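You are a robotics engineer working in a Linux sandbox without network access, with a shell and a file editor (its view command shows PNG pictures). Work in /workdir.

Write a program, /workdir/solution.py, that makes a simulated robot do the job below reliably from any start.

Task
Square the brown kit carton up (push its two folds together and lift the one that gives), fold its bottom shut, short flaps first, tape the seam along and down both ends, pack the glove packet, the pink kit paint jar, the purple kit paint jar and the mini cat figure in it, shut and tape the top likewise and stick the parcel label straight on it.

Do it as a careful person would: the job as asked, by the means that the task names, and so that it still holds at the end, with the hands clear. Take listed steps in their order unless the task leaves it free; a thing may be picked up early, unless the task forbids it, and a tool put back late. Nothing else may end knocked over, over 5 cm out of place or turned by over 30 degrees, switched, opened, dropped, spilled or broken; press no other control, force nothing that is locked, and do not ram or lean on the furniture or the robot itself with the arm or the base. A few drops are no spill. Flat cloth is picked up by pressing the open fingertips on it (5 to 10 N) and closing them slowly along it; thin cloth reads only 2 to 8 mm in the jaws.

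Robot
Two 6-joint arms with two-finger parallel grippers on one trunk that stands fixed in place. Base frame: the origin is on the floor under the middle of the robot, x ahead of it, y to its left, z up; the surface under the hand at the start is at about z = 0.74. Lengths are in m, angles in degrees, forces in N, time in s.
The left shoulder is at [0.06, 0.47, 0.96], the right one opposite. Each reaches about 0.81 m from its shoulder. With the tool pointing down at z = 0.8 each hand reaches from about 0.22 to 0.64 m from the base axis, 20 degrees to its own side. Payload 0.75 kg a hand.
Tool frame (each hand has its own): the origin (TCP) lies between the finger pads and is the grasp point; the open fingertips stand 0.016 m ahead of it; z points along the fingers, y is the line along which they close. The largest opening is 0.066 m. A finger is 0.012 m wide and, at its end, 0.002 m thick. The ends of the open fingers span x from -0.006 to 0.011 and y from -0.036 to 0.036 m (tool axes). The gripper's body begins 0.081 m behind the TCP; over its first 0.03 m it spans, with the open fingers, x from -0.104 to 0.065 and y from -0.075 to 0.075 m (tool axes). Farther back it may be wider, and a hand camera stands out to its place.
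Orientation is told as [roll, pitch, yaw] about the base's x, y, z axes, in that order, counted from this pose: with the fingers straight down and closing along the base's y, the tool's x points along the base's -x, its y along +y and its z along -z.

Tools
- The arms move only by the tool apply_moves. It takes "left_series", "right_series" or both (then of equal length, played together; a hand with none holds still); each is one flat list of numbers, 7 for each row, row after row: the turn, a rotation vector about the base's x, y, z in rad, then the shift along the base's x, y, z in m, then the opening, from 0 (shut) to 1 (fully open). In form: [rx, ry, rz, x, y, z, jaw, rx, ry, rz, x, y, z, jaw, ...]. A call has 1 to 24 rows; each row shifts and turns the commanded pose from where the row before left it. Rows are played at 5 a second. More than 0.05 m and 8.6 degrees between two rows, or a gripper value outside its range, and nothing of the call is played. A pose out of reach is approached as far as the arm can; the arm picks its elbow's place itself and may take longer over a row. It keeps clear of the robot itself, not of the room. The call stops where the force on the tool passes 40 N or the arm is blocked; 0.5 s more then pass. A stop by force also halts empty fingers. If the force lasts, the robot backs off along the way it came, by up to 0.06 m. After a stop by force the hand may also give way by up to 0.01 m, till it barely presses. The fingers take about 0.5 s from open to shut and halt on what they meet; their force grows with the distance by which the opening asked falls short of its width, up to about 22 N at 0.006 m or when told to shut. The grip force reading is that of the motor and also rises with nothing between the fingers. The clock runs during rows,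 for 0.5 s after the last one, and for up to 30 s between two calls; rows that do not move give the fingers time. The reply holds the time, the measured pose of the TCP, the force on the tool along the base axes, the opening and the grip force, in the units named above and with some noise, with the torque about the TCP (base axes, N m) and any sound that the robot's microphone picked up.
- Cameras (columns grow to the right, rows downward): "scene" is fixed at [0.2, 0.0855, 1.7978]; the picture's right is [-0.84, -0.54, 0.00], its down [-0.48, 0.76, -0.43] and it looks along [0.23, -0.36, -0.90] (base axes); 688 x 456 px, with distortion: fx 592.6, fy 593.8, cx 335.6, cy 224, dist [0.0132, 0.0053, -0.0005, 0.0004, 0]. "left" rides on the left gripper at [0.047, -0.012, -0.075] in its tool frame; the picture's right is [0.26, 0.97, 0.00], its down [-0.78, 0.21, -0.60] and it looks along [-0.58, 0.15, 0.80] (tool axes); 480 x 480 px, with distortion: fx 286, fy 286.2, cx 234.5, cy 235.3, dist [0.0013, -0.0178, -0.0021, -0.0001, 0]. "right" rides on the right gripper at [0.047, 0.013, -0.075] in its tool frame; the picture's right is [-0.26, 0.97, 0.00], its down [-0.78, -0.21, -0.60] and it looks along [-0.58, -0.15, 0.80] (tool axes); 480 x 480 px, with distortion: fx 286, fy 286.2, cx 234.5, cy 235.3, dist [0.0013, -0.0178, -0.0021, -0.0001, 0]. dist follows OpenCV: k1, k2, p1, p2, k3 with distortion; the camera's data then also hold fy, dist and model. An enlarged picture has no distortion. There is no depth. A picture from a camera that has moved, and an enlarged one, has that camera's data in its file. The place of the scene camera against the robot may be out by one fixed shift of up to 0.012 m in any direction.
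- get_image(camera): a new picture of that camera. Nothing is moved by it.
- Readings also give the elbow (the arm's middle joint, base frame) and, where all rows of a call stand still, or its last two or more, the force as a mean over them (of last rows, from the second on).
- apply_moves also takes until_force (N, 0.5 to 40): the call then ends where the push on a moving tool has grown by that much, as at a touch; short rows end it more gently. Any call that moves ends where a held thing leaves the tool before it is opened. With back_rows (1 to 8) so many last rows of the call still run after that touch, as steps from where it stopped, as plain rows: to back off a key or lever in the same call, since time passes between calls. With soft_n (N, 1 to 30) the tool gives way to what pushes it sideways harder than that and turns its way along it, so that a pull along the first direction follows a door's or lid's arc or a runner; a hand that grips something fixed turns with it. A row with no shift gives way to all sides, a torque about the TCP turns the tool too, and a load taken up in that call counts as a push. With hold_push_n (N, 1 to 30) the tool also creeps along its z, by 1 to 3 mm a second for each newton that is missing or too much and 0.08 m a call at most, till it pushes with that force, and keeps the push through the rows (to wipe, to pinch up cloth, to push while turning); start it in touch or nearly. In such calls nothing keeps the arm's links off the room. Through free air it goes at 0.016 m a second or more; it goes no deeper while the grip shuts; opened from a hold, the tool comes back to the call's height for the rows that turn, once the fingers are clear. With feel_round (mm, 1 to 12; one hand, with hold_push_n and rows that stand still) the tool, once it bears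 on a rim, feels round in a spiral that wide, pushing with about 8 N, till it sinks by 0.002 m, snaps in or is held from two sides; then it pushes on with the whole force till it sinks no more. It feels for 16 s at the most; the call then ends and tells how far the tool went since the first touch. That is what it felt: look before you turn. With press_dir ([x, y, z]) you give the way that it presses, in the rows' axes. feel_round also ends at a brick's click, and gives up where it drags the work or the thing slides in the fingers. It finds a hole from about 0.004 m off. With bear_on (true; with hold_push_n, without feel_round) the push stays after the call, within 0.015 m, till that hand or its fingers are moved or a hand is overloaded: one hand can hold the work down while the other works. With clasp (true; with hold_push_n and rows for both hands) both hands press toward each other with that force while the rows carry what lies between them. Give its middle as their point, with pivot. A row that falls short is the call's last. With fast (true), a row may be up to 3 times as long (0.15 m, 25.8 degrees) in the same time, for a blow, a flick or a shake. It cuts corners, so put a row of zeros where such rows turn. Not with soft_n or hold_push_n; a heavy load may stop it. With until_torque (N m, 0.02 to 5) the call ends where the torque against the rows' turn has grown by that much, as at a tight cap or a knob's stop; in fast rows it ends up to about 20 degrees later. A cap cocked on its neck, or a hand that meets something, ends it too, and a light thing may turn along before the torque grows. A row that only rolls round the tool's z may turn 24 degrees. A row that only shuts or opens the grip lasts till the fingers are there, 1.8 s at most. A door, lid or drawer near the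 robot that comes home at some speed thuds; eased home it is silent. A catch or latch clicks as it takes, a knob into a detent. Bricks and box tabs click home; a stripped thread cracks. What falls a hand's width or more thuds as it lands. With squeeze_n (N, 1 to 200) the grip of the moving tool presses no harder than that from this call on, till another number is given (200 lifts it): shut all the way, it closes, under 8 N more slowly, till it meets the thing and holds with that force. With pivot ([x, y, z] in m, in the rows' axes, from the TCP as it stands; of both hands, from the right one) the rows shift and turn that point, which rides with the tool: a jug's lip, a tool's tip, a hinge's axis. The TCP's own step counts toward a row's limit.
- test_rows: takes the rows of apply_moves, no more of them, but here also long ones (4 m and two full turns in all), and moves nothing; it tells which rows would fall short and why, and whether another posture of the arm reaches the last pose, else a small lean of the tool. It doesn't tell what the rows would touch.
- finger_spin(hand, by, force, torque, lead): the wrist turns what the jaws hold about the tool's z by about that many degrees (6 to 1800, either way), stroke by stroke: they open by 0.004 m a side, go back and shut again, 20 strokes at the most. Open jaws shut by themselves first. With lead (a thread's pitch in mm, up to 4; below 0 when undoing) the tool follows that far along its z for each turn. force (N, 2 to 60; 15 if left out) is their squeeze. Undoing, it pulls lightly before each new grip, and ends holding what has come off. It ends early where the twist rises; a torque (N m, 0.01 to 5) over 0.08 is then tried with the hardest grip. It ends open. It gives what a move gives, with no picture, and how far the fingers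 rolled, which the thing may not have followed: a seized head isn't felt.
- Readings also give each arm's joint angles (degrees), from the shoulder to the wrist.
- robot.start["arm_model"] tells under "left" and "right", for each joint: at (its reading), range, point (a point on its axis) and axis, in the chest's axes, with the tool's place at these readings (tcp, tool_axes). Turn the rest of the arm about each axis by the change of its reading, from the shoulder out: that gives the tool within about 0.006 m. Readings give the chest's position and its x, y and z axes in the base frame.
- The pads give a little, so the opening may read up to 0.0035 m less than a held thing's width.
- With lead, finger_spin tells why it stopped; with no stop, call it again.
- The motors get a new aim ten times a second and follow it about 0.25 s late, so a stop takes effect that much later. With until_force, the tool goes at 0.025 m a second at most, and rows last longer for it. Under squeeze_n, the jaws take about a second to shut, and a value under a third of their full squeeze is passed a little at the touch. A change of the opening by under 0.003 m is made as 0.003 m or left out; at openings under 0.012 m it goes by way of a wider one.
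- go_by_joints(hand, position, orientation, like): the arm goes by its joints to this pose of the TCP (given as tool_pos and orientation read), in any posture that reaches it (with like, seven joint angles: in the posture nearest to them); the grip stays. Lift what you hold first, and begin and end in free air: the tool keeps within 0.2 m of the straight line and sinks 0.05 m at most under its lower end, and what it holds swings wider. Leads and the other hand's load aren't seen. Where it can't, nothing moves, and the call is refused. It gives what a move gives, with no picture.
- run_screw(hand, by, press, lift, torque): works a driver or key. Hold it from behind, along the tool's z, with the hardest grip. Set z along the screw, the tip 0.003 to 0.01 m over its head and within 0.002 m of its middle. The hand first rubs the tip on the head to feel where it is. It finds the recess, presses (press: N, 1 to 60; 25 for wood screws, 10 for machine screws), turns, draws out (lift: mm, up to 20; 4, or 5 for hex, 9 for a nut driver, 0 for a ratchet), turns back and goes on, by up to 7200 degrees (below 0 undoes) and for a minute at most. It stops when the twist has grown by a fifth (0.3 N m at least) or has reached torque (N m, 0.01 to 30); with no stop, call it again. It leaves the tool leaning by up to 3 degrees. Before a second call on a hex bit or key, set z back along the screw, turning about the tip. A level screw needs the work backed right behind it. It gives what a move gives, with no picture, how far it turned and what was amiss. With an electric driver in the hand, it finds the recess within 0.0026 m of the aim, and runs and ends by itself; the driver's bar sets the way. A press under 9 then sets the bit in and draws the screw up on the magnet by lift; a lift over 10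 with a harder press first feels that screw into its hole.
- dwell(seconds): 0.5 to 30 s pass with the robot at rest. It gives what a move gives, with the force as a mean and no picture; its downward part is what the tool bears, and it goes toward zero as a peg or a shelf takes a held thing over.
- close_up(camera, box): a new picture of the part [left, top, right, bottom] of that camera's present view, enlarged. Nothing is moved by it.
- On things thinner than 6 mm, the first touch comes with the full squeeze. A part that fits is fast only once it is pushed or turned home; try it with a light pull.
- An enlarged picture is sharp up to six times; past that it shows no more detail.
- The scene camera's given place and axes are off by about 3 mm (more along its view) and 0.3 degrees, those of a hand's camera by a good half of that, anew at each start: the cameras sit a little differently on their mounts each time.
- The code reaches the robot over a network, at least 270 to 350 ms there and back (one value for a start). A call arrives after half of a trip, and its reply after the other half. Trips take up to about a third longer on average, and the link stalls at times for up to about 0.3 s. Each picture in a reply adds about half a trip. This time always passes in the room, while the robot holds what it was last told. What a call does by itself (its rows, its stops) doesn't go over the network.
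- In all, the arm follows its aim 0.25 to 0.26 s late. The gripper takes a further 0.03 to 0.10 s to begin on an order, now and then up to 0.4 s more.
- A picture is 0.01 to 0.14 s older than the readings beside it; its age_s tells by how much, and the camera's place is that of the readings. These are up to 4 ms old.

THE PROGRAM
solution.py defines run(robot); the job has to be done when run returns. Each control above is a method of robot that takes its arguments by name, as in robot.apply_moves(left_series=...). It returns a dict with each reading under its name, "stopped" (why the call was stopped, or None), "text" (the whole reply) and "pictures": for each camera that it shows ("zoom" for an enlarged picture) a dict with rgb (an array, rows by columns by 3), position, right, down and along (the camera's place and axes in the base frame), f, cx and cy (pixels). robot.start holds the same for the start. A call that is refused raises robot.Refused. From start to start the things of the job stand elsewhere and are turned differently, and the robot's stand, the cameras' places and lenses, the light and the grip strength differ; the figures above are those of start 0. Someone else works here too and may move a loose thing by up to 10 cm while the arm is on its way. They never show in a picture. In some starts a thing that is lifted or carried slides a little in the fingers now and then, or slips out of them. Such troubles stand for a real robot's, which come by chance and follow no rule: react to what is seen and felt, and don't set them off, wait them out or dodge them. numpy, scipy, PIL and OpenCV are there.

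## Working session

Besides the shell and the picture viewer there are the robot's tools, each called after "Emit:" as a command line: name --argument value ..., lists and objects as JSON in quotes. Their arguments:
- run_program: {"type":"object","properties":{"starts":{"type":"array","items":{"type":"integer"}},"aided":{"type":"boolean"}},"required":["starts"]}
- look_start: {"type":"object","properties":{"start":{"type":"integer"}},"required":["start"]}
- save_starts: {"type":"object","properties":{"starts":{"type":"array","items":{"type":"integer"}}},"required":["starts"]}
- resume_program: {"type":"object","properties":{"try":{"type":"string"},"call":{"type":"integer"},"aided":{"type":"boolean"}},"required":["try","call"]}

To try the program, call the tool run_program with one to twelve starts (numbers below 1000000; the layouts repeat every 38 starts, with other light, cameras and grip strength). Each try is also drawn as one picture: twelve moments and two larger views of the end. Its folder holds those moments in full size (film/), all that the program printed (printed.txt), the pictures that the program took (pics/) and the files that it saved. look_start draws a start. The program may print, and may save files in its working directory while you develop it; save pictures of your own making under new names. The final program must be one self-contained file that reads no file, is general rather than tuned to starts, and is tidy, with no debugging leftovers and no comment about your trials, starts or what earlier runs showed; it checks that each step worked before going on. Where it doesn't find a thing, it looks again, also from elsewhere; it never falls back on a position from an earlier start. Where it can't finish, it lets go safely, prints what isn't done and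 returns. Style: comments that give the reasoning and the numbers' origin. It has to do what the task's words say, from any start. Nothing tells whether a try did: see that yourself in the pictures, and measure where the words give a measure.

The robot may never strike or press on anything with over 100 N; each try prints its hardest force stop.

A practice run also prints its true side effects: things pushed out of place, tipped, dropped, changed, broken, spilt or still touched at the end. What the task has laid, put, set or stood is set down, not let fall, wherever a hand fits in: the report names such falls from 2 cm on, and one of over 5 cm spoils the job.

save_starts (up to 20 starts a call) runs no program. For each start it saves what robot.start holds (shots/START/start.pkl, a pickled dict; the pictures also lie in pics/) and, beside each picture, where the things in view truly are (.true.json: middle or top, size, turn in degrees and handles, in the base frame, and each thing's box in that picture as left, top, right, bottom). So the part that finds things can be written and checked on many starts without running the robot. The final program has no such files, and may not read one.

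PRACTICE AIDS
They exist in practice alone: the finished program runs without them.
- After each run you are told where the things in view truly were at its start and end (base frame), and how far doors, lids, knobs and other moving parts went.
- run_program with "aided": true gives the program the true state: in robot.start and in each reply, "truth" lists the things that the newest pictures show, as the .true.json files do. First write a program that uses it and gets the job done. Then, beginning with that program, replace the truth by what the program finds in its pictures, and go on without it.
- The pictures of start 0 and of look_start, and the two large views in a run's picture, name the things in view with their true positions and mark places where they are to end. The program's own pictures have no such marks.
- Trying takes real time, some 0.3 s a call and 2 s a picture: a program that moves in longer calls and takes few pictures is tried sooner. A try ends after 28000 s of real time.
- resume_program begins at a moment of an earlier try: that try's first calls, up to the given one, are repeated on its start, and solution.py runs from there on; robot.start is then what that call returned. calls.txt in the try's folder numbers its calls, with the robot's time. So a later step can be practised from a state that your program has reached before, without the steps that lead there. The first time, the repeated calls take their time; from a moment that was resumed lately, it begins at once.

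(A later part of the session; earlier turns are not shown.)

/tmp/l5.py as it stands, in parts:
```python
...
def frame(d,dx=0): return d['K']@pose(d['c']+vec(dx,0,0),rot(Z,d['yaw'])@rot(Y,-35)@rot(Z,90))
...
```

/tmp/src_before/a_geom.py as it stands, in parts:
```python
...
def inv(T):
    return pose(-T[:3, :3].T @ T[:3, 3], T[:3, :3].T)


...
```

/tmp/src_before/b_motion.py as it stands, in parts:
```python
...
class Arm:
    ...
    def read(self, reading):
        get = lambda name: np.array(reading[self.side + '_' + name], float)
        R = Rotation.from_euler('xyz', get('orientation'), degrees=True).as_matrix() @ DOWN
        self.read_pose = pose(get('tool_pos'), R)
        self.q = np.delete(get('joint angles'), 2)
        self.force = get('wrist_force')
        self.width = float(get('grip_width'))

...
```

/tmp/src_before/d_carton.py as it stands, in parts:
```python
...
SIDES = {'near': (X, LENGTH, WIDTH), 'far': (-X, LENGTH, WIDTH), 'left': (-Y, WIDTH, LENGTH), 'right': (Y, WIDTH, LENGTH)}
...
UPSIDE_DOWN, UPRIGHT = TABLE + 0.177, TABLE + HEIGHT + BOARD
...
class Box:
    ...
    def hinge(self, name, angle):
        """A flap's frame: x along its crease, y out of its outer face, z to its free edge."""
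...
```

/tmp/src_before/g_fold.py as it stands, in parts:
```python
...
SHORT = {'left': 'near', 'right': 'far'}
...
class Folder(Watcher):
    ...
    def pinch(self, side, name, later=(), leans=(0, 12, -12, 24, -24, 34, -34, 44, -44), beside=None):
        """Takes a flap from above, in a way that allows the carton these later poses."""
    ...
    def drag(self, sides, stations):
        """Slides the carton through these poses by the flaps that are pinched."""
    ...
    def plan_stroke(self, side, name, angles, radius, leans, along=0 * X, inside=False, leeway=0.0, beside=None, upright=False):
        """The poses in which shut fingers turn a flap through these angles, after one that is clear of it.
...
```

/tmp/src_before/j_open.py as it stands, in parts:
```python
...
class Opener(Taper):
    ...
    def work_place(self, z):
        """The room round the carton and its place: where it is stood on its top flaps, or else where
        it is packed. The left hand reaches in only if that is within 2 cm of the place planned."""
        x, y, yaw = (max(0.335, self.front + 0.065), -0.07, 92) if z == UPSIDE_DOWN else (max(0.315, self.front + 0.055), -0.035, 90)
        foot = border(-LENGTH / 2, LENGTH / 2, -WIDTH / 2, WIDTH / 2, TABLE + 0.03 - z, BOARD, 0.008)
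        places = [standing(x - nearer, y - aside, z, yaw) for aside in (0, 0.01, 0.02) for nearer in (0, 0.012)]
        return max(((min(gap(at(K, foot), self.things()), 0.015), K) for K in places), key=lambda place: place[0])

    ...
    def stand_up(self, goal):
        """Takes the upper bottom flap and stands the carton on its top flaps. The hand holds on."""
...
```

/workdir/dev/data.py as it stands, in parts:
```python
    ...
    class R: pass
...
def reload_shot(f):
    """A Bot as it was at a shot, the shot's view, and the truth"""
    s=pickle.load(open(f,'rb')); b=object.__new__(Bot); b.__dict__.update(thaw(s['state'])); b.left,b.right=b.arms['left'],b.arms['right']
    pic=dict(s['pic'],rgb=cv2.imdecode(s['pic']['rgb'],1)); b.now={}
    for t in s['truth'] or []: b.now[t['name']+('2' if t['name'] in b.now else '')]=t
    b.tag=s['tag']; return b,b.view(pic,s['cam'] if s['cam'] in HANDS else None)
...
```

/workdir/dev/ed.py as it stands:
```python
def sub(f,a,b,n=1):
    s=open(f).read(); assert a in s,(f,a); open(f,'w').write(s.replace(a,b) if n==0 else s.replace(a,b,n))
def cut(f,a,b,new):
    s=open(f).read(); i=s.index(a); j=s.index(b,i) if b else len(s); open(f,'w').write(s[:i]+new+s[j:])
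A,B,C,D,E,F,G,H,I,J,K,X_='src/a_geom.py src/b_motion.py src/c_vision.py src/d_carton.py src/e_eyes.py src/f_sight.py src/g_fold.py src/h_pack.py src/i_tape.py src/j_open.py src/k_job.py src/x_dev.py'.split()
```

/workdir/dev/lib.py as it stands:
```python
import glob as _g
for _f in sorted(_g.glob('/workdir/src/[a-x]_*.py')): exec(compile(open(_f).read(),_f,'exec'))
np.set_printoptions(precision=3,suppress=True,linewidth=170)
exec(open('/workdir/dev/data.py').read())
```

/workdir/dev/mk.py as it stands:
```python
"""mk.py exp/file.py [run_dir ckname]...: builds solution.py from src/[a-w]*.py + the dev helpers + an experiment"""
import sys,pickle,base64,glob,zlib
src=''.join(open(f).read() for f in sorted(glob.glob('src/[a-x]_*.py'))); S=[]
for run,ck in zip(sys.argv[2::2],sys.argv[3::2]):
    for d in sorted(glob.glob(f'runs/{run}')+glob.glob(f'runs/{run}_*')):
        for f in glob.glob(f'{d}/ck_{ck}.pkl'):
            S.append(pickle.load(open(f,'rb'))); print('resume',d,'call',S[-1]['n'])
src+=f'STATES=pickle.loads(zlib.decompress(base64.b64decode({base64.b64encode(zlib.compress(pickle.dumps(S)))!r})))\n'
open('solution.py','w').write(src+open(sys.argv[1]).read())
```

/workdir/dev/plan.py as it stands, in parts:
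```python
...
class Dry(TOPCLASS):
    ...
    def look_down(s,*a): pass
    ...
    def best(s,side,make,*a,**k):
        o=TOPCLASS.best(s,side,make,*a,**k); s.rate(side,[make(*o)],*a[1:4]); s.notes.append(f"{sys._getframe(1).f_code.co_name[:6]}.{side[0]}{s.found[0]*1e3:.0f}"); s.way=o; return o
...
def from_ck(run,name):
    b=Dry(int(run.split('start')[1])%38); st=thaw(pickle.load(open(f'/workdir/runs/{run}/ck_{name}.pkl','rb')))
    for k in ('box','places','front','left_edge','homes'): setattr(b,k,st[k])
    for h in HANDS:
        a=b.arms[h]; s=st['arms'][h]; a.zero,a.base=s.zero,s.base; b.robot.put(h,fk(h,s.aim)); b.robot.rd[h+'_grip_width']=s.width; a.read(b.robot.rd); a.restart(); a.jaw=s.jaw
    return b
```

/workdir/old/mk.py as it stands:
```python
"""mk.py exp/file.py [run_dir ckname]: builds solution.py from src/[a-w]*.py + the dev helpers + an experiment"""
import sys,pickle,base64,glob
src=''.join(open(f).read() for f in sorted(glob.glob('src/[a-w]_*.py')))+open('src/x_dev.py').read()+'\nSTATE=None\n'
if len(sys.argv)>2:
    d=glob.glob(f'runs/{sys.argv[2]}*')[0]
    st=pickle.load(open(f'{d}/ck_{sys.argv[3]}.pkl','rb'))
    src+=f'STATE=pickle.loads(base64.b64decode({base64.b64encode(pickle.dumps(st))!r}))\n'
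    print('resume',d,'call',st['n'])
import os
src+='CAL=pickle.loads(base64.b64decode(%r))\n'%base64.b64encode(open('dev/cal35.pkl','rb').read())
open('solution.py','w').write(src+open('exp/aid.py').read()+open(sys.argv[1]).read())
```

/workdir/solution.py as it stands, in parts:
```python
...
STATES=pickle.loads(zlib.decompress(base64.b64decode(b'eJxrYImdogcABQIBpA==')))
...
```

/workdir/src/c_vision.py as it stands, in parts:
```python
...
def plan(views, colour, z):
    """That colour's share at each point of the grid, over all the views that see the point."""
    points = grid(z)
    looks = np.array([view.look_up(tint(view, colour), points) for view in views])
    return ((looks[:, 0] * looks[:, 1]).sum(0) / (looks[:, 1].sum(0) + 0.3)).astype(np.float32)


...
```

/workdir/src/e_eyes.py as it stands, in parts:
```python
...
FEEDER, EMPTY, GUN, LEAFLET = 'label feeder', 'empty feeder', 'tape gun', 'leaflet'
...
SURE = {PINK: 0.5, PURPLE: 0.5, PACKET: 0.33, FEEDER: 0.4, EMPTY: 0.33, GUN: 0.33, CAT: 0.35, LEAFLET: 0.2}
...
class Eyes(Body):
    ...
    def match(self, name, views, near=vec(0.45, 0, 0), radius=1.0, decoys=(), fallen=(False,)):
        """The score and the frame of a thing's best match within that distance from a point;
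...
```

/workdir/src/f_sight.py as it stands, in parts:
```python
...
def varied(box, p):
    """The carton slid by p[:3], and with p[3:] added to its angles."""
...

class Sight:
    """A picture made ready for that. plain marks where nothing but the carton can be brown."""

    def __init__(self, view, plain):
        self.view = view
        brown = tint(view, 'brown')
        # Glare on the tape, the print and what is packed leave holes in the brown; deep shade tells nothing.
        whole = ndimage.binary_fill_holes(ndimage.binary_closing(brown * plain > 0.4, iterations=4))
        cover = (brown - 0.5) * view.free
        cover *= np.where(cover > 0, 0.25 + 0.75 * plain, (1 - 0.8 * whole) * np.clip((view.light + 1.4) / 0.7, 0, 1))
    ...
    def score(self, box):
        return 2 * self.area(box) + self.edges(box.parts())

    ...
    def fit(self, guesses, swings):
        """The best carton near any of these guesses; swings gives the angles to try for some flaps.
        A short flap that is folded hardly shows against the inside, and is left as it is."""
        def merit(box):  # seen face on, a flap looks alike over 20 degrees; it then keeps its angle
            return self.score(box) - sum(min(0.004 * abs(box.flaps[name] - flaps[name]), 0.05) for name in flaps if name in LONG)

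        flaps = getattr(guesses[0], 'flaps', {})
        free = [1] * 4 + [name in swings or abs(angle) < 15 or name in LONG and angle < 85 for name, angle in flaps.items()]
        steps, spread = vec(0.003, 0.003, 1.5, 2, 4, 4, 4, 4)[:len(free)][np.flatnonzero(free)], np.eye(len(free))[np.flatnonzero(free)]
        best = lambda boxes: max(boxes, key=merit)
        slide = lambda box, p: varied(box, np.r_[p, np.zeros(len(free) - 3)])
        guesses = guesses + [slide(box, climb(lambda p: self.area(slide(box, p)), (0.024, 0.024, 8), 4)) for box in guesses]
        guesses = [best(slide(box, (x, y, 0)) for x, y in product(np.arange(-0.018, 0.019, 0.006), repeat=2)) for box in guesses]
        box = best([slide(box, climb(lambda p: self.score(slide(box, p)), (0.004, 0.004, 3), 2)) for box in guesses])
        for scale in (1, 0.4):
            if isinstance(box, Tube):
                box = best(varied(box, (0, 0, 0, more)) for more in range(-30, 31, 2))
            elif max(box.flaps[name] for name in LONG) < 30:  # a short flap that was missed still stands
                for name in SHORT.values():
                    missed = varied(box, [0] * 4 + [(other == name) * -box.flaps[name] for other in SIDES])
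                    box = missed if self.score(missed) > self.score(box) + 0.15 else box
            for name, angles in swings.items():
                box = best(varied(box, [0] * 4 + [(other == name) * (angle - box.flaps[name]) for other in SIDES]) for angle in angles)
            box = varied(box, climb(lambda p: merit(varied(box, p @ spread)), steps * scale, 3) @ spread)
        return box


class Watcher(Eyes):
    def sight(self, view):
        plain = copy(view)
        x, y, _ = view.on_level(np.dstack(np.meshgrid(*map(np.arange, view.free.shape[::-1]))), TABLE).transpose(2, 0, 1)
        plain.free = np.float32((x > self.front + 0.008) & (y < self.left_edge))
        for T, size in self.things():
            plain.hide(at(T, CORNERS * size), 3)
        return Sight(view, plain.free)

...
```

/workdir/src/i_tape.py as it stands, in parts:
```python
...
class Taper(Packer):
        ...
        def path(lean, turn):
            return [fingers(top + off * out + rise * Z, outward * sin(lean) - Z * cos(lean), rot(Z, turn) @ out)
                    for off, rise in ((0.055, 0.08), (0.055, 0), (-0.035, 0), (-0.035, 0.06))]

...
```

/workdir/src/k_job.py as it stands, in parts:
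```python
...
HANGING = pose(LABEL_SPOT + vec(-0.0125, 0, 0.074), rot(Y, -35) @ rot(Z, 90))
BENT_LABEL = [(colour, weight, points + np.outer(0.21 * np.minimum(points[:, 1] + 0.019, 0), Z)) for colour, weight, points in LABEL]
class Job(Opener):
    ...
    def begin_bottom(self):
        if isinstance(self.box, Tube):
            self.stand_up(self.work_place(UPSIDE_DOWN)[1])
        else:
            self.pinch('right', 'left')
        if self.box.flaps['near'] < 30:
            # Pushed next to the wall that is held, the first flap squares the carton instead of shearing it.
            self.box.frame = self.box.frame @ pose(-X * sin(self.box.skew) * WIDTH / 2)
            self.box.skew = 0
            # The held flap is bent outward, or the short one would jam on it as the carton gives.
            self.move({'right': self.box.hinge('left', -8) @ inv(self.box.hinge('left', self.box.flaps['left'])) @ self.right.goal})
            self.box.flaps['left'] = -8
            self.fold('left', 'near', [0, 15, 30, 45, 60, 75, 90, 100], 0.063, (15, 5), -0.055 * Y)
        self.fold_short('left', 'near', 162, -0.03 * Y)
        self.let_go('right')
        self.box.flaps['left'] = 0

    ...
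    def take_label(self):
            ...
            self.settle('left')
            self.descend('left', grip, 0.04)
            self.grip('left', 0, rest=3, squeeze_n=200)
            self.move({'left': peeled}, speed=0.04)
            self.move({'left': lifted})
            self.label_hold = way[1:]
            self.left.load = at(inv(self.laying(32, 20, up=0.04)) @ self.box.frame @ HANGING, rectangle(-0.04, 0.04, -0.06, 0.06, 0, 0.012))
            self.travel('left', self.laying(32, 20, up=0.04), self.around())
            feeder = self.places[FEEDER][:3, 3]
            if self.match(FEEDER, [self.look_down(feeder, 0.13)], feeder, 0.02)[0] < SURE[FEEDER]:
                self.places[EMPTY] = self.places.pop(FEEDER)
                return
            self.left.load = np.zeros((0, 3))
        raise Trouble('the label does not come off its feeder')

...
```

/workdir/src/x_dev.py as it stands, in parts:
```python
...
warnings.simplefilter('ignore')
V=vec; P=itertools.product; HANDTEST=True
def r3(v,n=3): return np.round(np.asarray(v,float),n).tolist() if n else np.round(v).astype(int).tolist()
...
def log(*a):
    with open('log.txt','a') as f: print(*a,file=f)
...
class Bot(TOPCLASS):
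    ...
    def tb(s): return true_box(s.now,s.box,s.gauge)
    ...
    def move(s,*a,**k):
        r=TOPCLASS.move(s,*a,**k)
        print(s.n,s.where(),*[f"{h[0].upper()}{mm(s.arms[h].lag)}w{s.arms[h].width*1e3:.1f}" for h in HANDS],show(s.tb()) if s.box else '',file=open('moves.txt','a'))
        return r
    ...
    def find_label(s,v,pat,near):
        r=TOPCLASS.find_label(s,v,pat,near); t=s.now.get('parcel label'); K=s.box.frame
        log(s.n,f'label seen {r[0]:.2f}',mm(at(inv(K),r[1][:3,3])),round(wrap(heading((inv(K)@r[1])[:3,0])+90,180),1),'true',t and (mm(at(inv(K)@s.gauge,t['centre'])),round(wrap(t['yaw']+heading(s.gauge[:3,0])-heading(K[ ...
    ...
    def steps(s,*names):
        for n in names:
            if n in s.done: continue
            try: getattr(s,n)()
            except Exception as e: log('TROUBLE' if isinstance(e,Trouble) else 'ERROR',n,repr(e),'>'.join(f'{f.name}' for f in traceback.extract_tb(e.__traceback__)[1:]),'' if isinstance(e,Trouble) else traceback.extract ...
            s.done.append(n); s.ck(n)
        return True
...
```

```bash
cd /workdir && cat > /tmp/f3.py <<'EOF'
exec(open('/workdir/dev/lib.py').read())
from multiprocessing import Pool
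jobs=[]
for d in sorted(glob.glob('/workdir/runs/12[1289]_*')+glob.glob('/workdir/runs/130_*')):
    if not os.path.exists(d+'/log.txt'): continue
    for l in open(d+'/log.txt'):
        m=re.match(r'(\d+) (\w+) \[.* n(-?\d+)\?? f(-?\d+)\?? l(-?\d+)\?? r(-?\d+)',l)
        if m and max(int(m[5]),int(m[6]))<30 and os.path.exists(f'{d}/shot_{int(m[1]):04d}.pkl'): jobs.append((f'{d}/shot_{int(m[1]):04d}.pkl',m[2]))
def one(j):
    b,v=reload_shot(j[0]); t=b.tb()
    if t is None or isinstance(b.box,Tube): return []
    S=b.sight(v); out=[]
    if max(b.box.flaps[n] for n in SHORT.values())<30: return []
    box=S.fit([b.box],{}); s0=S.score(box)
    for n in SHORT.values():
        if box.flaps[n]<30: continue
        g=[]
        for a in range(0,46,3):
            o=copy(box); o.flaps=dict(box.flaps); o.flaps[n]=a; g.append(S.score(o)-s0)
        out.append((max(g),3*int(np.argmax(g)),g[0],n,round(t.flaps[n]),j[0][14:],j[1]))
    return out
with Pool(2) as p: R=sum(p.map(one,jobs),[])
R.sort(reverse=True); print(len(R))
for r in R[:16]: print('%.2f %d %.2f'%r[:3],*r[3:])
EOF
OMP_NUM_THREADS=1 python3 /tmp/f3.py
```

```text
327
0.38 9 0.04 near 9 130_start261/shot_0370.pkl shut_bott
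0.32 12 0.02 near 9 130_start261/shot_0357.pkl shut_bott
0.22 33 -0.43 near 106 122_start142/shot_0193.pkl shut_bott
0.19 45 -0.37 near 62 130_start263/shot_0167.pkl shut_bott
0.17 18 -0.17 near 92 122_start123/shot_0291.pkl place_box
0.11 45 -0.56 near 92 121_start55/shot_0348.pkl place_box
0.10 30 -0.11 near 109 121_start30/shot_0278.pkl shut_bott
0.10 24 -0.07 near 9 130_start261/shot_0347.pkl shut_bott
0.09 30 -0.11 near 109 122_start30/shot_0272.pkl shut_bott
0.08 18 -0.25 near 97 121_start30/shot_0319.pkl place_box
0.08 45 -0.52 near 94 128_start247/shot_0403.pkl shut_bott
0.07 39 -0.15 near 92 122_start123/shot_0283.pkl shut_bott
0.06 33 -0.53 near 94 128_start247/shot_0413.pkl place_box
0.05 45 -0.31 near 96 122_start116/shot_0690.pkl shut_top
0.05 21 -0.24 near 94 122_start123/shot_0746.pkl shut_top
0.05 42 -0.65 near 94 122_start142/shot_0224.pkl shut_bott
```

```bash
cd /workdir && python3 - <<'EOF'
exec(open('dev/ed.py').read())
sub(F,'''                    missed = varied(box, [0] * 4 + [(other == name) * -box.flaps[name] for other in SIDES])
                    box = missed if self.score(missed) > self.score(box) + 0.15 else box
            for name, angles in swings.items():
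                box = best(varied(box, [0] * 4 + [(other == name) * (angle - box.flaps[name]) for other in SIDES]) for angle in angles)
''','''                    missed = best(swung(box, name, angle) for angle in range(0, 16, 3))
                    box = missed if self.score(missed) > self.score(box) + 0.15 else box
            for name, angles in swings.items():
                box = best(swung(box, name, angle) for angle in angles)
''')
sub(F,'''class Sight:
''','''def swung(box, name, angle):
    return varied(box, [0] * 4 + [(other == name) * (angle - box.flaps[name]) for other in SIDES])


class Sight:
''')
sub(K,'''        if isinstance(self.box, Tube):
            self.stand_up(self.work_place(UPSIDE_DOWN)[1])
        else:
            self.pinch('right', 'left')
''','''        place = self.work_place(UPSIDE_DOWN)[1]
        if isinstance(self.box, Tube):
            self.stand_up(place)
        else:
            self.pinch('right', 'left', [place])
            self.drag(['right'], [place])
''')
sub(K,"0.063, (15, 5), -0.055 * Y)","0.063, (15, 5), -0.061 * Y)")
sub(K,'''            feeder = self.places[FEEDER][:3, 3]
            if self.match(FEEDER, [self.look_down(feeder, 0.13)], feeder, 0.02)[0] < SURE[FEEDER]:
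''','''            # Seen from low down, the label in the hand may cover the feeder and pass for one that is still there.
            feeder = self.places[FEEDER][:3, 3]
            if (self.match(FEEDER, [self.look_down(feeder, 0.13)], feeder, 0.02)[0] < SURE[FEEDER]
                    or self.find_label(self.look_down(self.box.frame[:3, 3], 0.22), BENT_LABEL, self.box.frame @ HANGING)[0] > 0.45):
''')
sub(X_,"HANDTEST=True","HANDTEST=False")
EOF
cat > /tmp/d2.py <<'EOF'
exec(open('/workdir/dev/plan.py').read())
for run in ('130_start261','130_start263','129_start237','130_start220'):
  for al in (-0.055,-0.061,-0.064):
    for bend in (-8,-12):
        b=from_ck(run,'square_up'); b.stand_up(b.work_place(UPSIDE_DOWN)[1]); b.box.skew=0
        b.move({'right': b.box.hinge('left', bend) @ inv(b.box.hinge('left', b.box.flaps['left'])) @ b.right.goal}); b.box.flaps['left']=bend
        b.plan_stroke('left', 'near', [0, 15, 30, 45, 60, 75, 90, 100], 0.063, (15, 5), al * Y); print(run,al,bend,b.notes[-1],r3(b.way,1))
EOF
OMP_NUM_THREADS=1 python3 /tmp/d2.py; grep -E 'begin_bottom>fold>|begin_bottom L' runs/130_start263/moves.txt | cut -c1-170 | head -12;  grep -E 'begin_bottom>fold>|begin_bottom L' runs/130_start255/moves.txt | cut -c1-170 | head -12
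```

```text
130_start261 -0.055 -8 plan_s.l16 [10.0, -30.0, 0.0, 0.0]
130_start261 -0.055 -12 plan_s.l16 [10.0, -30.0, 0.0, 0.0]
130_start261 -0.061 -8 plan_s.l10 [0.0, -40.0, 0.0, 0.0]
130_start261 -0.061 -12 plan_s.l10 [0.0, -40.0, 0.0, 0.0]
130_start261 -0.064 -8 plan_s.l9 [10.0, -30.0, 270.0, 0.0]
130_start261 -0.064 -12 plan_s.l9 [10.0, -30.0, 270.0, 0.0]
130_start263 -0.055 -8 plan_s.l16 [10.0, -30.0, 0.0, 0.0]
130_start263 -0.055 -12 plan_s.l16 [10.0, -30.0, 0.0, 0.0]
130_start263 -0.061 -8 plan_s.l10 [0.0, -40.0, 0.0, 0.0]
130_start263 -0.061 -12 plan_s.l10 [0.0, -40.0, 315.0, 0.0]
130_start263 -0.064 -8 plan_s.l9 [10.0, -30.0, 270.0, 0.0]
130_start263 -0.064 -12 plan_s.l9 [10.0, -30.0, 270.0, 0.0]
129_start237 -0.055 -8 plan_s.l16 [10.0, -30.0, 0.0, 0.0]
129_start237 -0.055 -12 plan_s.l16 [10.0, -30.0, 0.0, 0.0]
129_start237 -0.061 -8 plan_s.l10 [0.0, -40.0, 0.0, 0.0]
129_start237 -0.061 -12 plan_s.l10 [0.0, -40.0, 0.0, 0.0]
129_start237 -0.064 -8 plan_s.l9 [10.0, -30.0, 270.0, 0.0]
129_start237 -0.064 -12 plan_s.l9 [10.0, -30.0, 270.0, 0.0]
130_start220 -0.055 -8 plan_s.l16 [10.0, -30.0, 0.0, 0.0]
130_start220 -0.055 -12 plan_s.l16 [10.0, -30.0, 0.0, 0.0]
130_start220 -0.061 -8 plan_s.l10 [0.0, -40.0, 0.0, 0.0]
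130_start220 -0.061 -12 plan_s.l10 [0.0, -40.0, 0.0, 0.0]
130_start220 -0.064 -8 plan_s.l9 [10.0, -30.0, 270.0, 0.0]
130_start220 -0.064 -12 plan_s.l9 [10.0, -30.0, 270.0, 0.0]
133 shut_bottom>insist>begin_bottom L[-2, 2, 0]w0.0 R[2, -3, 3]w2.5 [344, -75, 918] h91.1 sk8.2 n-1 f2 l-6 r0
135 shut_bottom>insist>begin_bottom>fold>bend>trace L[0, 2, 1]w0.0 R[3, -3, 3]w2.5 [344, -81, 918] h91.1 sk3.0 n4 f2 l-6 r0
136 shut_bottom>insist>begin_bottom>fold>bend>trace L[3, 3, 1]w0.0 R[4, -4, 3]w2.5 [346, -99, 918] h91.3 sk-10.7 n11 f2 l-6 r0
137 shut_bottom>insist>begin_bottom>fold>bend>trace L[3, 4, 2]w0.0 R[4, -4, 4]w2.5 [350, -113, 918] h91.6 sk-21.0 n22 f2 l-6 r0
138 shut_bottom>insist>begin_bottom>fold>bend>trace L[9, 9, 11]w0.0 R[8, -9, 3]w2.5 [356, -125, 917] h91.1 sk-27.5 n23 f2 l-9 r0
139 shut_bottom>insist>begin_bottom>fold>bend>trace L[17, 14, 28]w0.0 R[13, -14, 2]w2.8 [357, -128, 917] h91.0 sk-25.9 n30 f2 l-12 r0
141 shut_bottom>insist>begin_bottom>fold>bend>trace L[1, 1, -1]w0.0 R[19, -21, 2]w2.5 [361, -123, 917] h90.1 sk-17.0 n34 f2 l-9 r0
143 shut_bottom>insist>begin_bottom>fold>unbend L[-1, -2, 14]w0.0 R[-1, -2, 3]w2.5 [343, -101, 917] h92.4 sk-12.4 n26 f1 l-6 r0
144 shut_bottom>insist>begin_bottom>fold>unbend>back_off L[-2, -3, 14]w0.0 R[-4, 2, 3]w2.5 [338, -82, 917] h92.8 sk0.0 n18 f1 l-6 r0
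188 shut_bottom>insist>begin_bottom L[-1, 3, 1]w0.0 R[2, 1, 8]w2.5 [339, -69, 918] h91.6 sk2.5 n0 f2 l-5 r-0
190 shut_bottom>insist>begin_bottom>fold>bend>trace L[0, 0, 0]w0.0 R[3, 0, 8]w2.5 [339, -69, 918] h91.7 sk2.5 n1 f2 l-5 r-0
191 shut_bottom>insist>begin_bottom>fold>bend>trace L[1, 2, 2]w0.0 R[4, 0, 8]w2.5 [340, -81, 918] h91.6 sk-6.9 n8 f2 l-5 r-0
192 shut_bottom>insist>begin_bottom>fold>bend>trace L[5, 4, 6]w0.0 R[3, 0, 8]w2.5 [342, -89, 918] h91.8 sk-12.8 n19 f2 l-5 r-0
193 shut_bottom>insist>begin_bottom>fold>bend>trace L[6, 3, 7]w0.0 R[3, 0, 7]w2.5 [339, -79, 918] h91.7 sk-5.2 n42 f2 l-6 r-0
194 shut_bottom>insist>begin_bottom>fold>bend>trace L[7, 2, 8]w0.0 R[3, 0, 7]w2.5 [339, -76, 918] h91.6 sk-2.9 n60 f2 l-6 r-0
195 shut_bottom>insist>begin_bottom>fold>bend>trace L[6, 2, 7]w0.0 R[3, 0, 7]w2.5 [339, -74, 918] h91.7 sk-1.3 n77 f2 l-6 r-0
196 shut_bottom>insist>begin_bottom>fold>bend>trace L[5, 1, 8]w0.0 R[3, 1, 8]w2.5 [339, -74, 918] h91.6 sk-1.5 n92 f2 l-6 r-0
197 shut_bottom>insist>begin_bottom>fold>bend>trace L[4, 0, 10]w0.0 R[3, 1, 8]w2.5 [339, -74, 918] h91.6 sk-1.5 n102 f2 l-6 r-0
198 shut_bottom>insist>begin_bottom>fold>bend>trace L[3, 0, 5]w0.0 R[3, 1, 8]w2.5 [339, -74, 918] h91.7 sk-1.6 n107 f2 l-6 r-0
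200 shut_bottom>insist>begin_bottom>fold>unbend L[1, -1, -2]w0.0 R[4, 0, 7]w2.5 [339, -71, 918] h91.7 sk1.1 n65 f2 l-6 r-0
201 shut_bottom>insist>begin_bottom>fold>unbend>back_off L[-1, -2, -2]w0.0 R[4, 0, 8]w2.5 [339, -71, 918] h91.7 sk1.1 n65 f2 l-6 r-0
```

```bash
cd /workdir && cat > exp/g1.py <<'EOF'
def run(robot):
    b=Bot(robot,STATES); b.steps('shut_bottom')
EOF
python3 dev/mk.py exp/g1.py 130_start261 square_up 130_start263 square_up 129_start237 square_up 121_start55 square_up
```

```text
resume runs/130_start261 call 296
resume runs/130_start263 call 121
resume runs/129_start237 call 205
resume runs/121_start55 call 255
```

Emit:
resume_program --try "130_start261" --call 296 --aided true

```text
start 261: the program ran to its end; ended at 675 s after 81 calls; force stops 0; side effects: none; picture: runs/131_start261/film.png
truly, at the start (base frame, m): brown kit carton middle [0.371, -0.231, 0.742], turned -91.0 degrees; glove packet middle [0.427, -0.017, 0.753], turned -95.0 degrees; brown kit carton inside top [0.326, -0.23, 0.818], turned -91.0 degrees; kit paint jar middle [0.592, -0.11, 0.765], turned -27.0 degrees; kit paint jar middle [0.315, 0.116, 0.765], turned -81.0 degrees; mini cat figure middle [0.393, 0.172, 0.778], turned -75.0 degrees; parcel label middle [0.544, 0.045, 0.815], turned -90.0 degrees; brown kit carton back wall middle [0.369, -0.38, 0.751], turned to 178.0 degrees (shut 90.0, open 0.0); brown kit carton back top flap middle [0.458, -0.382, 0.751], turned to 0.0 degrees (shut 90.0, open 0.0); brown kit carton back bottom flap middle [0.28, -0.379, 0.751], turned to 0.0 degrees (shut 90.0, open 0.0); brown kit carton front top flap middle [0.459, -0.232, 0.742], turned to 0.0 degrees (shut 90.0, open 0.0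); brown kit carton left wall middle [0.371, -0.195, 0.748], turned to 2.0 degrees (shut 90.0, open 0.0); brown kit carton left top flap middle [0.456, -0.196, 0.748], turned to 0.0 degrees (shut 90.0, open 0.0); brown kit carton front bottom flap middle [0.282, -0.229, 0.742], turned to 0.0 degrees (shut 90.0, open 0.0); brown kit carton left bottom flap middle [0.286, -0.194, 0.748], turned to 0.0 degrees (shut 90.0, open 0.0); label feeder middle [0.57, 0.045, 0.777], turned -90.0 degrees
truly, at the end (base frame, m): brown kit carton middle [0.259, -0.058, 0.866], turned -91.0 degrees; glove packet middle [0.588, 0.27, 0.753], turned 0.0 degrees; brown kit carton inside top [0.336, -0.059, 0.911], turned -91.0 degrees; kit paint jar middle [0.496, 0.319, 0.765], turned 112.0 degrees; kit paint jar middle [0.408, 0.322, 0.765], turned -32.0 degrees; mini cat figure middle [0.323, 0.286, 0.778], turned -29.0 degrees; parcel label middle [0.546, 0.082, 0.815], turned -92.0 degrees; brown kit carton left wall middle [0.337, 0.05, 0.866], turned to 87.4 degrees (shut 90.0, open 0.0); brown kit carton left bottom flap middle [0.335, 0.012, 0.911], turned to 93.3 degrees (shut 90.0, open 0.0); brown kit carton right wall middle [0.335, -0.174, 0.866], turned to 87.4 degrees (shut 90.0, open 0.0); brown kit carton right bottom flap middle [0.336, -0.136, 0.909], turned to 96.3 degrees (shut 90.0, open 0.0); brown kit carton left top flap middle [0.337, 0.05, 0.782], turned to 0.0 degrees (shut 90.0, open 0.0); brown kit carton front bottom flap middle [0.259, -0.058, 0.955], turned to -0.4 degrees (shut 90.0, open 0.0); brown kit carton right top flap middle [0.334, -0.174, 0.782], turned to -0.0 degrees (shut 90.0, open 0.0); brown kit carton back bottom flap middle [0.413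, -0.066, 0.955], turned to -0.8 degrees (shut 90.0, open 0.0); brown kit carton back wall middle [0.412, -0.066, 0.866], turned to 92.6 degrees (shut 90.0, open 0.0)
truly, parts that move: brown kit carton back wall turns from 90 (shut) to 0 (open) degrees: 178 at the start, 45 to 178 on the way, 92.6 at the end; brown kit carton back top flap turns from 90 (shut) to 0 (open) degrees: 0 at the start, -0.7 to 1.5 on the way, 0.5 at the end; brown kit carton back bottom flap turns from 90 (shut) to 0 (open) degrees: 0 at the start, -7.6 to 0.1 on the way, -0.8 at the end; brown kit carton front top flap turns from 90 (shut) to 0 (open) degrees: 0 at the start, 0 to 0.5 on the way, 0 at the end; brown kit carton left wall turns from 90 (shut) to 0 (open) degrees: 2 at the start, 2 to 135 on the way, 87.4 at the end; brown kit carton left top flap turns from 90 (shut) to 0 (open) degrees: 0 at the start, 0 to 0 on the way, 0 at the end; brown kit carton front bottom flap turns from 90 (shut) to 0 (open) degrees: 0 at the start, -1.3 to 0.3 on the way, -0.4 at the end; brown kit carton left bottom flap turns from 90 (shut) to 0 (open) degrees: 0 at the start, 0 to 154.5 on the way, 93.3 at the end
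```

Emit:
resume_program --try "130_start263" --call 121 --aided true

```text
start 263: the program ran to its end; ended at 384 s after 76 calls; force stops 0; side effects: none; picture: runs/132_start263/film.png
truly, at the start (base frame, m): brown kit carton middle [0.474, -0.105, 0.742], turned -90.0 degrees; glove packet middle [0.44, 0.348, 0.753], turned 91.0 degrees; brown kit carton inside top [0.429, -0.105, 0.818], turned -90.0 degrees; kit paint jar middle [0.566, 0.042, 0.765], turned 7.0 degrees; kit paint jar middle [0.497, 0.235, 0.765], turned 35.0 degrees; mini cat figure middle [0.352, 0.304, 0.778], turned -99.0 degrees; parcel label middle [0.594, 0.195, 0.815], turned -90.0 degrees; brown kit carton left bottom flap middle [0.389, -0.07, 0.748], turned to 0.0 degrees (shut 90.0, open 0.0); brown kit carton front bottom flap middle [0.385, -0.105, 0.742], turned to 0.0 degrees (shut 90.0, open 0.0); brown kit carton left wall middle [0.474, -0.07, 0.748], turned to 2.0 degrees (shut 90.0, open 0.0); brown kit carton back bottom flap middle [0.385, -0.255, 0.751], turned to 0.0 degrees (shut 90.0, open 0.0); brown kit carton back wall middle [0.474, -0.255, 0.751], turned to 178.0 degrees (shut 90.0, open 0.0); label feeder middle [0.62, 0.195, 0.777], turned -90.0 degrees; brown kit carton left top flap middle [0.559, -0.07, 0.748], turned to 0.0 degrees (shut 90.0, open 0.0); brown kit carton front top flap middle [0.563, -0.105, 0.742], turned to 0.0 degrees (shut 90.0, open 0.0); brown kit carton back top flap middle [0.563, -0.255, 0.751], turned to 0.0 degrees (shut 90.0, open 0.0)
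truly, at the end (base frame, m): brown kit carton middle [0.265, -0.076, 0.862], turned -89.0 degrees; glove packet middle [0.44, 0.348, 0.753], turned 91.0 degrees; brown kit carton inside top [0.34, -0.075, 0.909], turned -89.0 degrees; kit paint jar middle [0.367, 0.446, 0.765], turned -123.0 degrees; kit paint jar middle [0.497, 0.235, 0.765], turned 35.0 degrees; mini cat figure middle [0.352, 0.304, 0.778], turned -99.0 degrees; parcel label middle [0.594, 0.195, 0.815], turned -90.0 degrees; brown kit carton left wall middle [0.341, 0.034, 0.864], turned to 87.4 degrees (shut 90.0, open 0.0); brown kit carton right wall middle [0.343, -0.19, 0.864], turned to 87.4 degrees (shut 90.0, open 0.0); brown kit carton left bottom flap middle [0.338, -0.004, 0.911], turned to 90.4 degrees (shut 90.0, open 0.0); brown kit carton right bottom flap middle [0.343, -0.152, 0.908], turned to 94.5 degrees (shut 90.0, open 0.0); brown kit carton left top flap middle [0.343, 0.034, 0.78], turned to 0.0 degrees (shut 90.0, open 0.0); brown kit carton right top flap middle [0.345, -0.19, 0.78], turned to 0.4 degrees (shut 90.0, open 0.0); brown kit carton front bottom flap middle [0.263, -0.076, 0.951], turned to 0.7 degrees (shut 90.0, open 0.0); red tape gun middle [0.488, -0.526, 0.769], turned 10.0 degrees; brown kit carton back bottom flap middle [0.417, -0.081, 0.955], turned to -0.7 degrees (shut 90.0, open 0.0)
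truly, parts that move: brown kit carton left bottom flap turns from 90 (shut) to 0 (open) degrees: 0 at the start, -0.9 to 149.5 on the way, 90.4 at the end; brown kit carton front bottom flap turns from 90 (shut) to 0 (open) degrees: 0 at the start, -0.3 to 0.7 on the way, 0.7 at the end; brown kit carton left wall turns from 90 (shut) to 0 (open) degrees: 2 at the start, 2 to 135 on the way, 87.4 at the end; brown kit carton back bottom flap turns from 90 (shut) to 0 (open) degrees: 0 at the start, -8.5 to 6.3 on the way, -0.7 at the end; brown kit carton back wall turns from 90 (shut) to 0 (open) degrees: 178 at the start, 45 to 178 on the way, 92.6 at the end; brown kit carton left top flap turns from 90 (shut) to 0 (open) degrees: 0 at the start, 0 to 0.3 on the way, 0 at the end; brown kit carton front top flap turns from 90 (shut) to 0 (open) degrees: 0 at the start, 0 to 0.2 on the way, 0.2 at the end; brown kit carton back top flap turns from 90 (shut) to 0 (open) degrees: 0 at the start, -0.4 to 0.8 on the way, 0.4 at the end
```

```bash
cd /workdir && for r in 131_start261 132_start263; do cat runs/$r/log.txt; grep -E 'begin_bottom>fold>|begin_bottom L' runs/$r/moves.txt | cut -c1-170 | sed 's/shut_bottom>insist>//' | head -12; done
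```

```text
resumed 296
345 shut_bott [336,-62] h89.3 sk2.7 n104 f1 l-1 r0 moved[-4,10],-3
377 shut_bott [338,-63] h89.1 sk2.6 n93 f96 l-1 r-0 n~103
310 begin_bottom L[-1, 4, 0]w0.0 R[2, -2, 2]w2.5 [338, -68, 918] h91.2 sk2.7 n0 f2 l-6 r0
314 begin_bottom>fold>bend>trace L[0, 3, 0]w0.0 R[2, -2, 2]w2.5 [338, -67, 919] h90.8 sk2.7 n2 f2 l-6 r0
315 begin_bottom>fold>bend>trace L[1, 5, 1]w0.0 R[2, -2, 2]w2.5 [339, -81, 919] h90.8 sk-7.7 n10 f2 l-6 r0
316 begin_bottom>fold>bend>trace L[5, 8, 4]w0.0 R[2, -2, 1]w2.5 [339, -83, 919] h90.8 sk-9.3 n24 f2 l-6 r0
317 begin_bottom>fold>bend>trace L[5, 5, 6]w0.0 R[3, -2, 2]w2.5 [339, -83, 919] h90.9 sk-9.0 n45 f2 l-6 r0
318 begin_bottom>fold>bend>trace L[4, 4, 6]w0.0 R[3, -3, 2]w2.5 [339, -79, 919] h90.8 sk-6.0 n61 f2 l-7 r0
319 begin_bottom>fold>bend>trace L[3, 3, 9]w0.0 R[4, -4, 2]w2.5 [339, -77, 919] h90.9 sk-3.7 n75 f1 l-6 r0
320 begin_bottom>fold>bend>trace L[2, 1, 8]w0.0 R[3, -3, 2]w2.5 [340, -75, 919] h90.8 sk-2.4 n94 f1 l-6 r0
321 begin_bottom>fold>bend>trace L[1, 1, 10]w0.0 R[3, -3, 2]w2.5 [340, -75, 919] h90.8 sk-2.5 n102 f1 l-6 r0
322 begin_bottom>fold>bend>trace L[0, 0, 9]w0.0 R[3, -3, 2]w2.5 [340, -75, 919] h90.8 sk-2.4 n103 f1 l-6 r0
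324 begin_bottom>fold>unbend L[0, 1, -2]w0.0 R[4, -3, 2]w2.5 [340, -69, 919] h90.6 sk1.6 n62 f1 l-6 r0
325 begin_bottom>fold>unbend>back_off L[0, 1, 1]w0.0 R[4, -3, 2]w2.5 [340, -69, 919] h90.6 sk1.6 n62 f1 l-6 r0
resumed 121
168 shut_bott [338,-74] h90.8 sk2.6 n98 f1 l-1 r0 ERR[4,1],0.6 moved[-7,9],-1
197 shut_bott [339,-74] h91.2 sk2.6 n90 f94 l-1 r1 ERR[4,0],0.2 n~101
133 begin_bottom L[-2, 2, 0]w0.0 R[1, -1, 4]w2.5 [343, -72, 917] h91.2 sk8.5 n-1 f2 l-6 r0
137 begin_bottom>fold>bend>trace L[1, 2, 0]w0.0 R[2, -1, 3]w2.5 [343, -76, 917] h91.0 sk5.0 n3 f2 l-6 r0
138 begin_bottom>fold>bend>trace L[3, 5, 0]w0.0 R[2, -1, 4]w2.5 [344, -90, 918] h91.1 sk-5.9 n11 f2 l-6 r0
139 begin_bottom>fold>bend>trace L[6, 5, 4]w0.0 R[2, -1, 4]w2.5 [344, -96, 918] h91.3 sk-9.7 n27 f2 l-6 r0
140 begin_bottom>fold>bend>trace L[7, 6, 6]w0.0 R[2, -2, 3]w2.5 [343, -93, 918] h91.2 sk-7.5 n43 f2 l-6 r0
141 begin_bottom>fold>bend>trace L[7, 5, 6]w0.0 R[2, -2, 3]w2.5 [343, -89, 918] h91.2 sk-4.3 n62 f2 l-6 r0
142 begin_bottom>fold>bend>trace L[5, 3, 7]w0.0 R[2, -2, 3]w2.5 [343, -88, 918] h91.2 sk-3.3 n77 f2 l-7 r0
143 begin_bottom>fold>bend>trace L[3, 2, 8]w0.0 R[2, -2, 3]w2.5 [343, -86, 918] h91.2 sk-2.3 n92 f1 l-6 r0
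144 begin_bottom>fold>bend>trace L[2, 0, 9]w0.0 R[2, -2, 3]w2.5 [343, -87, 918] h91.2 sk-2.5 n102 f1 l-6 r0
145 begin_bottom>fold>bend>trace L[1, -2, 5]w0.0 R[2, -2, 3]w2.5 [343, -83, 918] h91.2 sk0.2 n106 f1 l-6 r0
147 begin_bottom>fold>unbend L[1, 0, -2]w0.0 R[2, -2, 3]w2.5 [343, -81, 918] h91.3 sk1.4 n63 f1 l-6 r0
148 begin_bottom>fold>unbend>back_off L[1, 1, -2]w0.0 R[2, -2, 3]w2.5 [343, -81, 918] h91.3 sk1.4 n63 f1 l-6 r0
```

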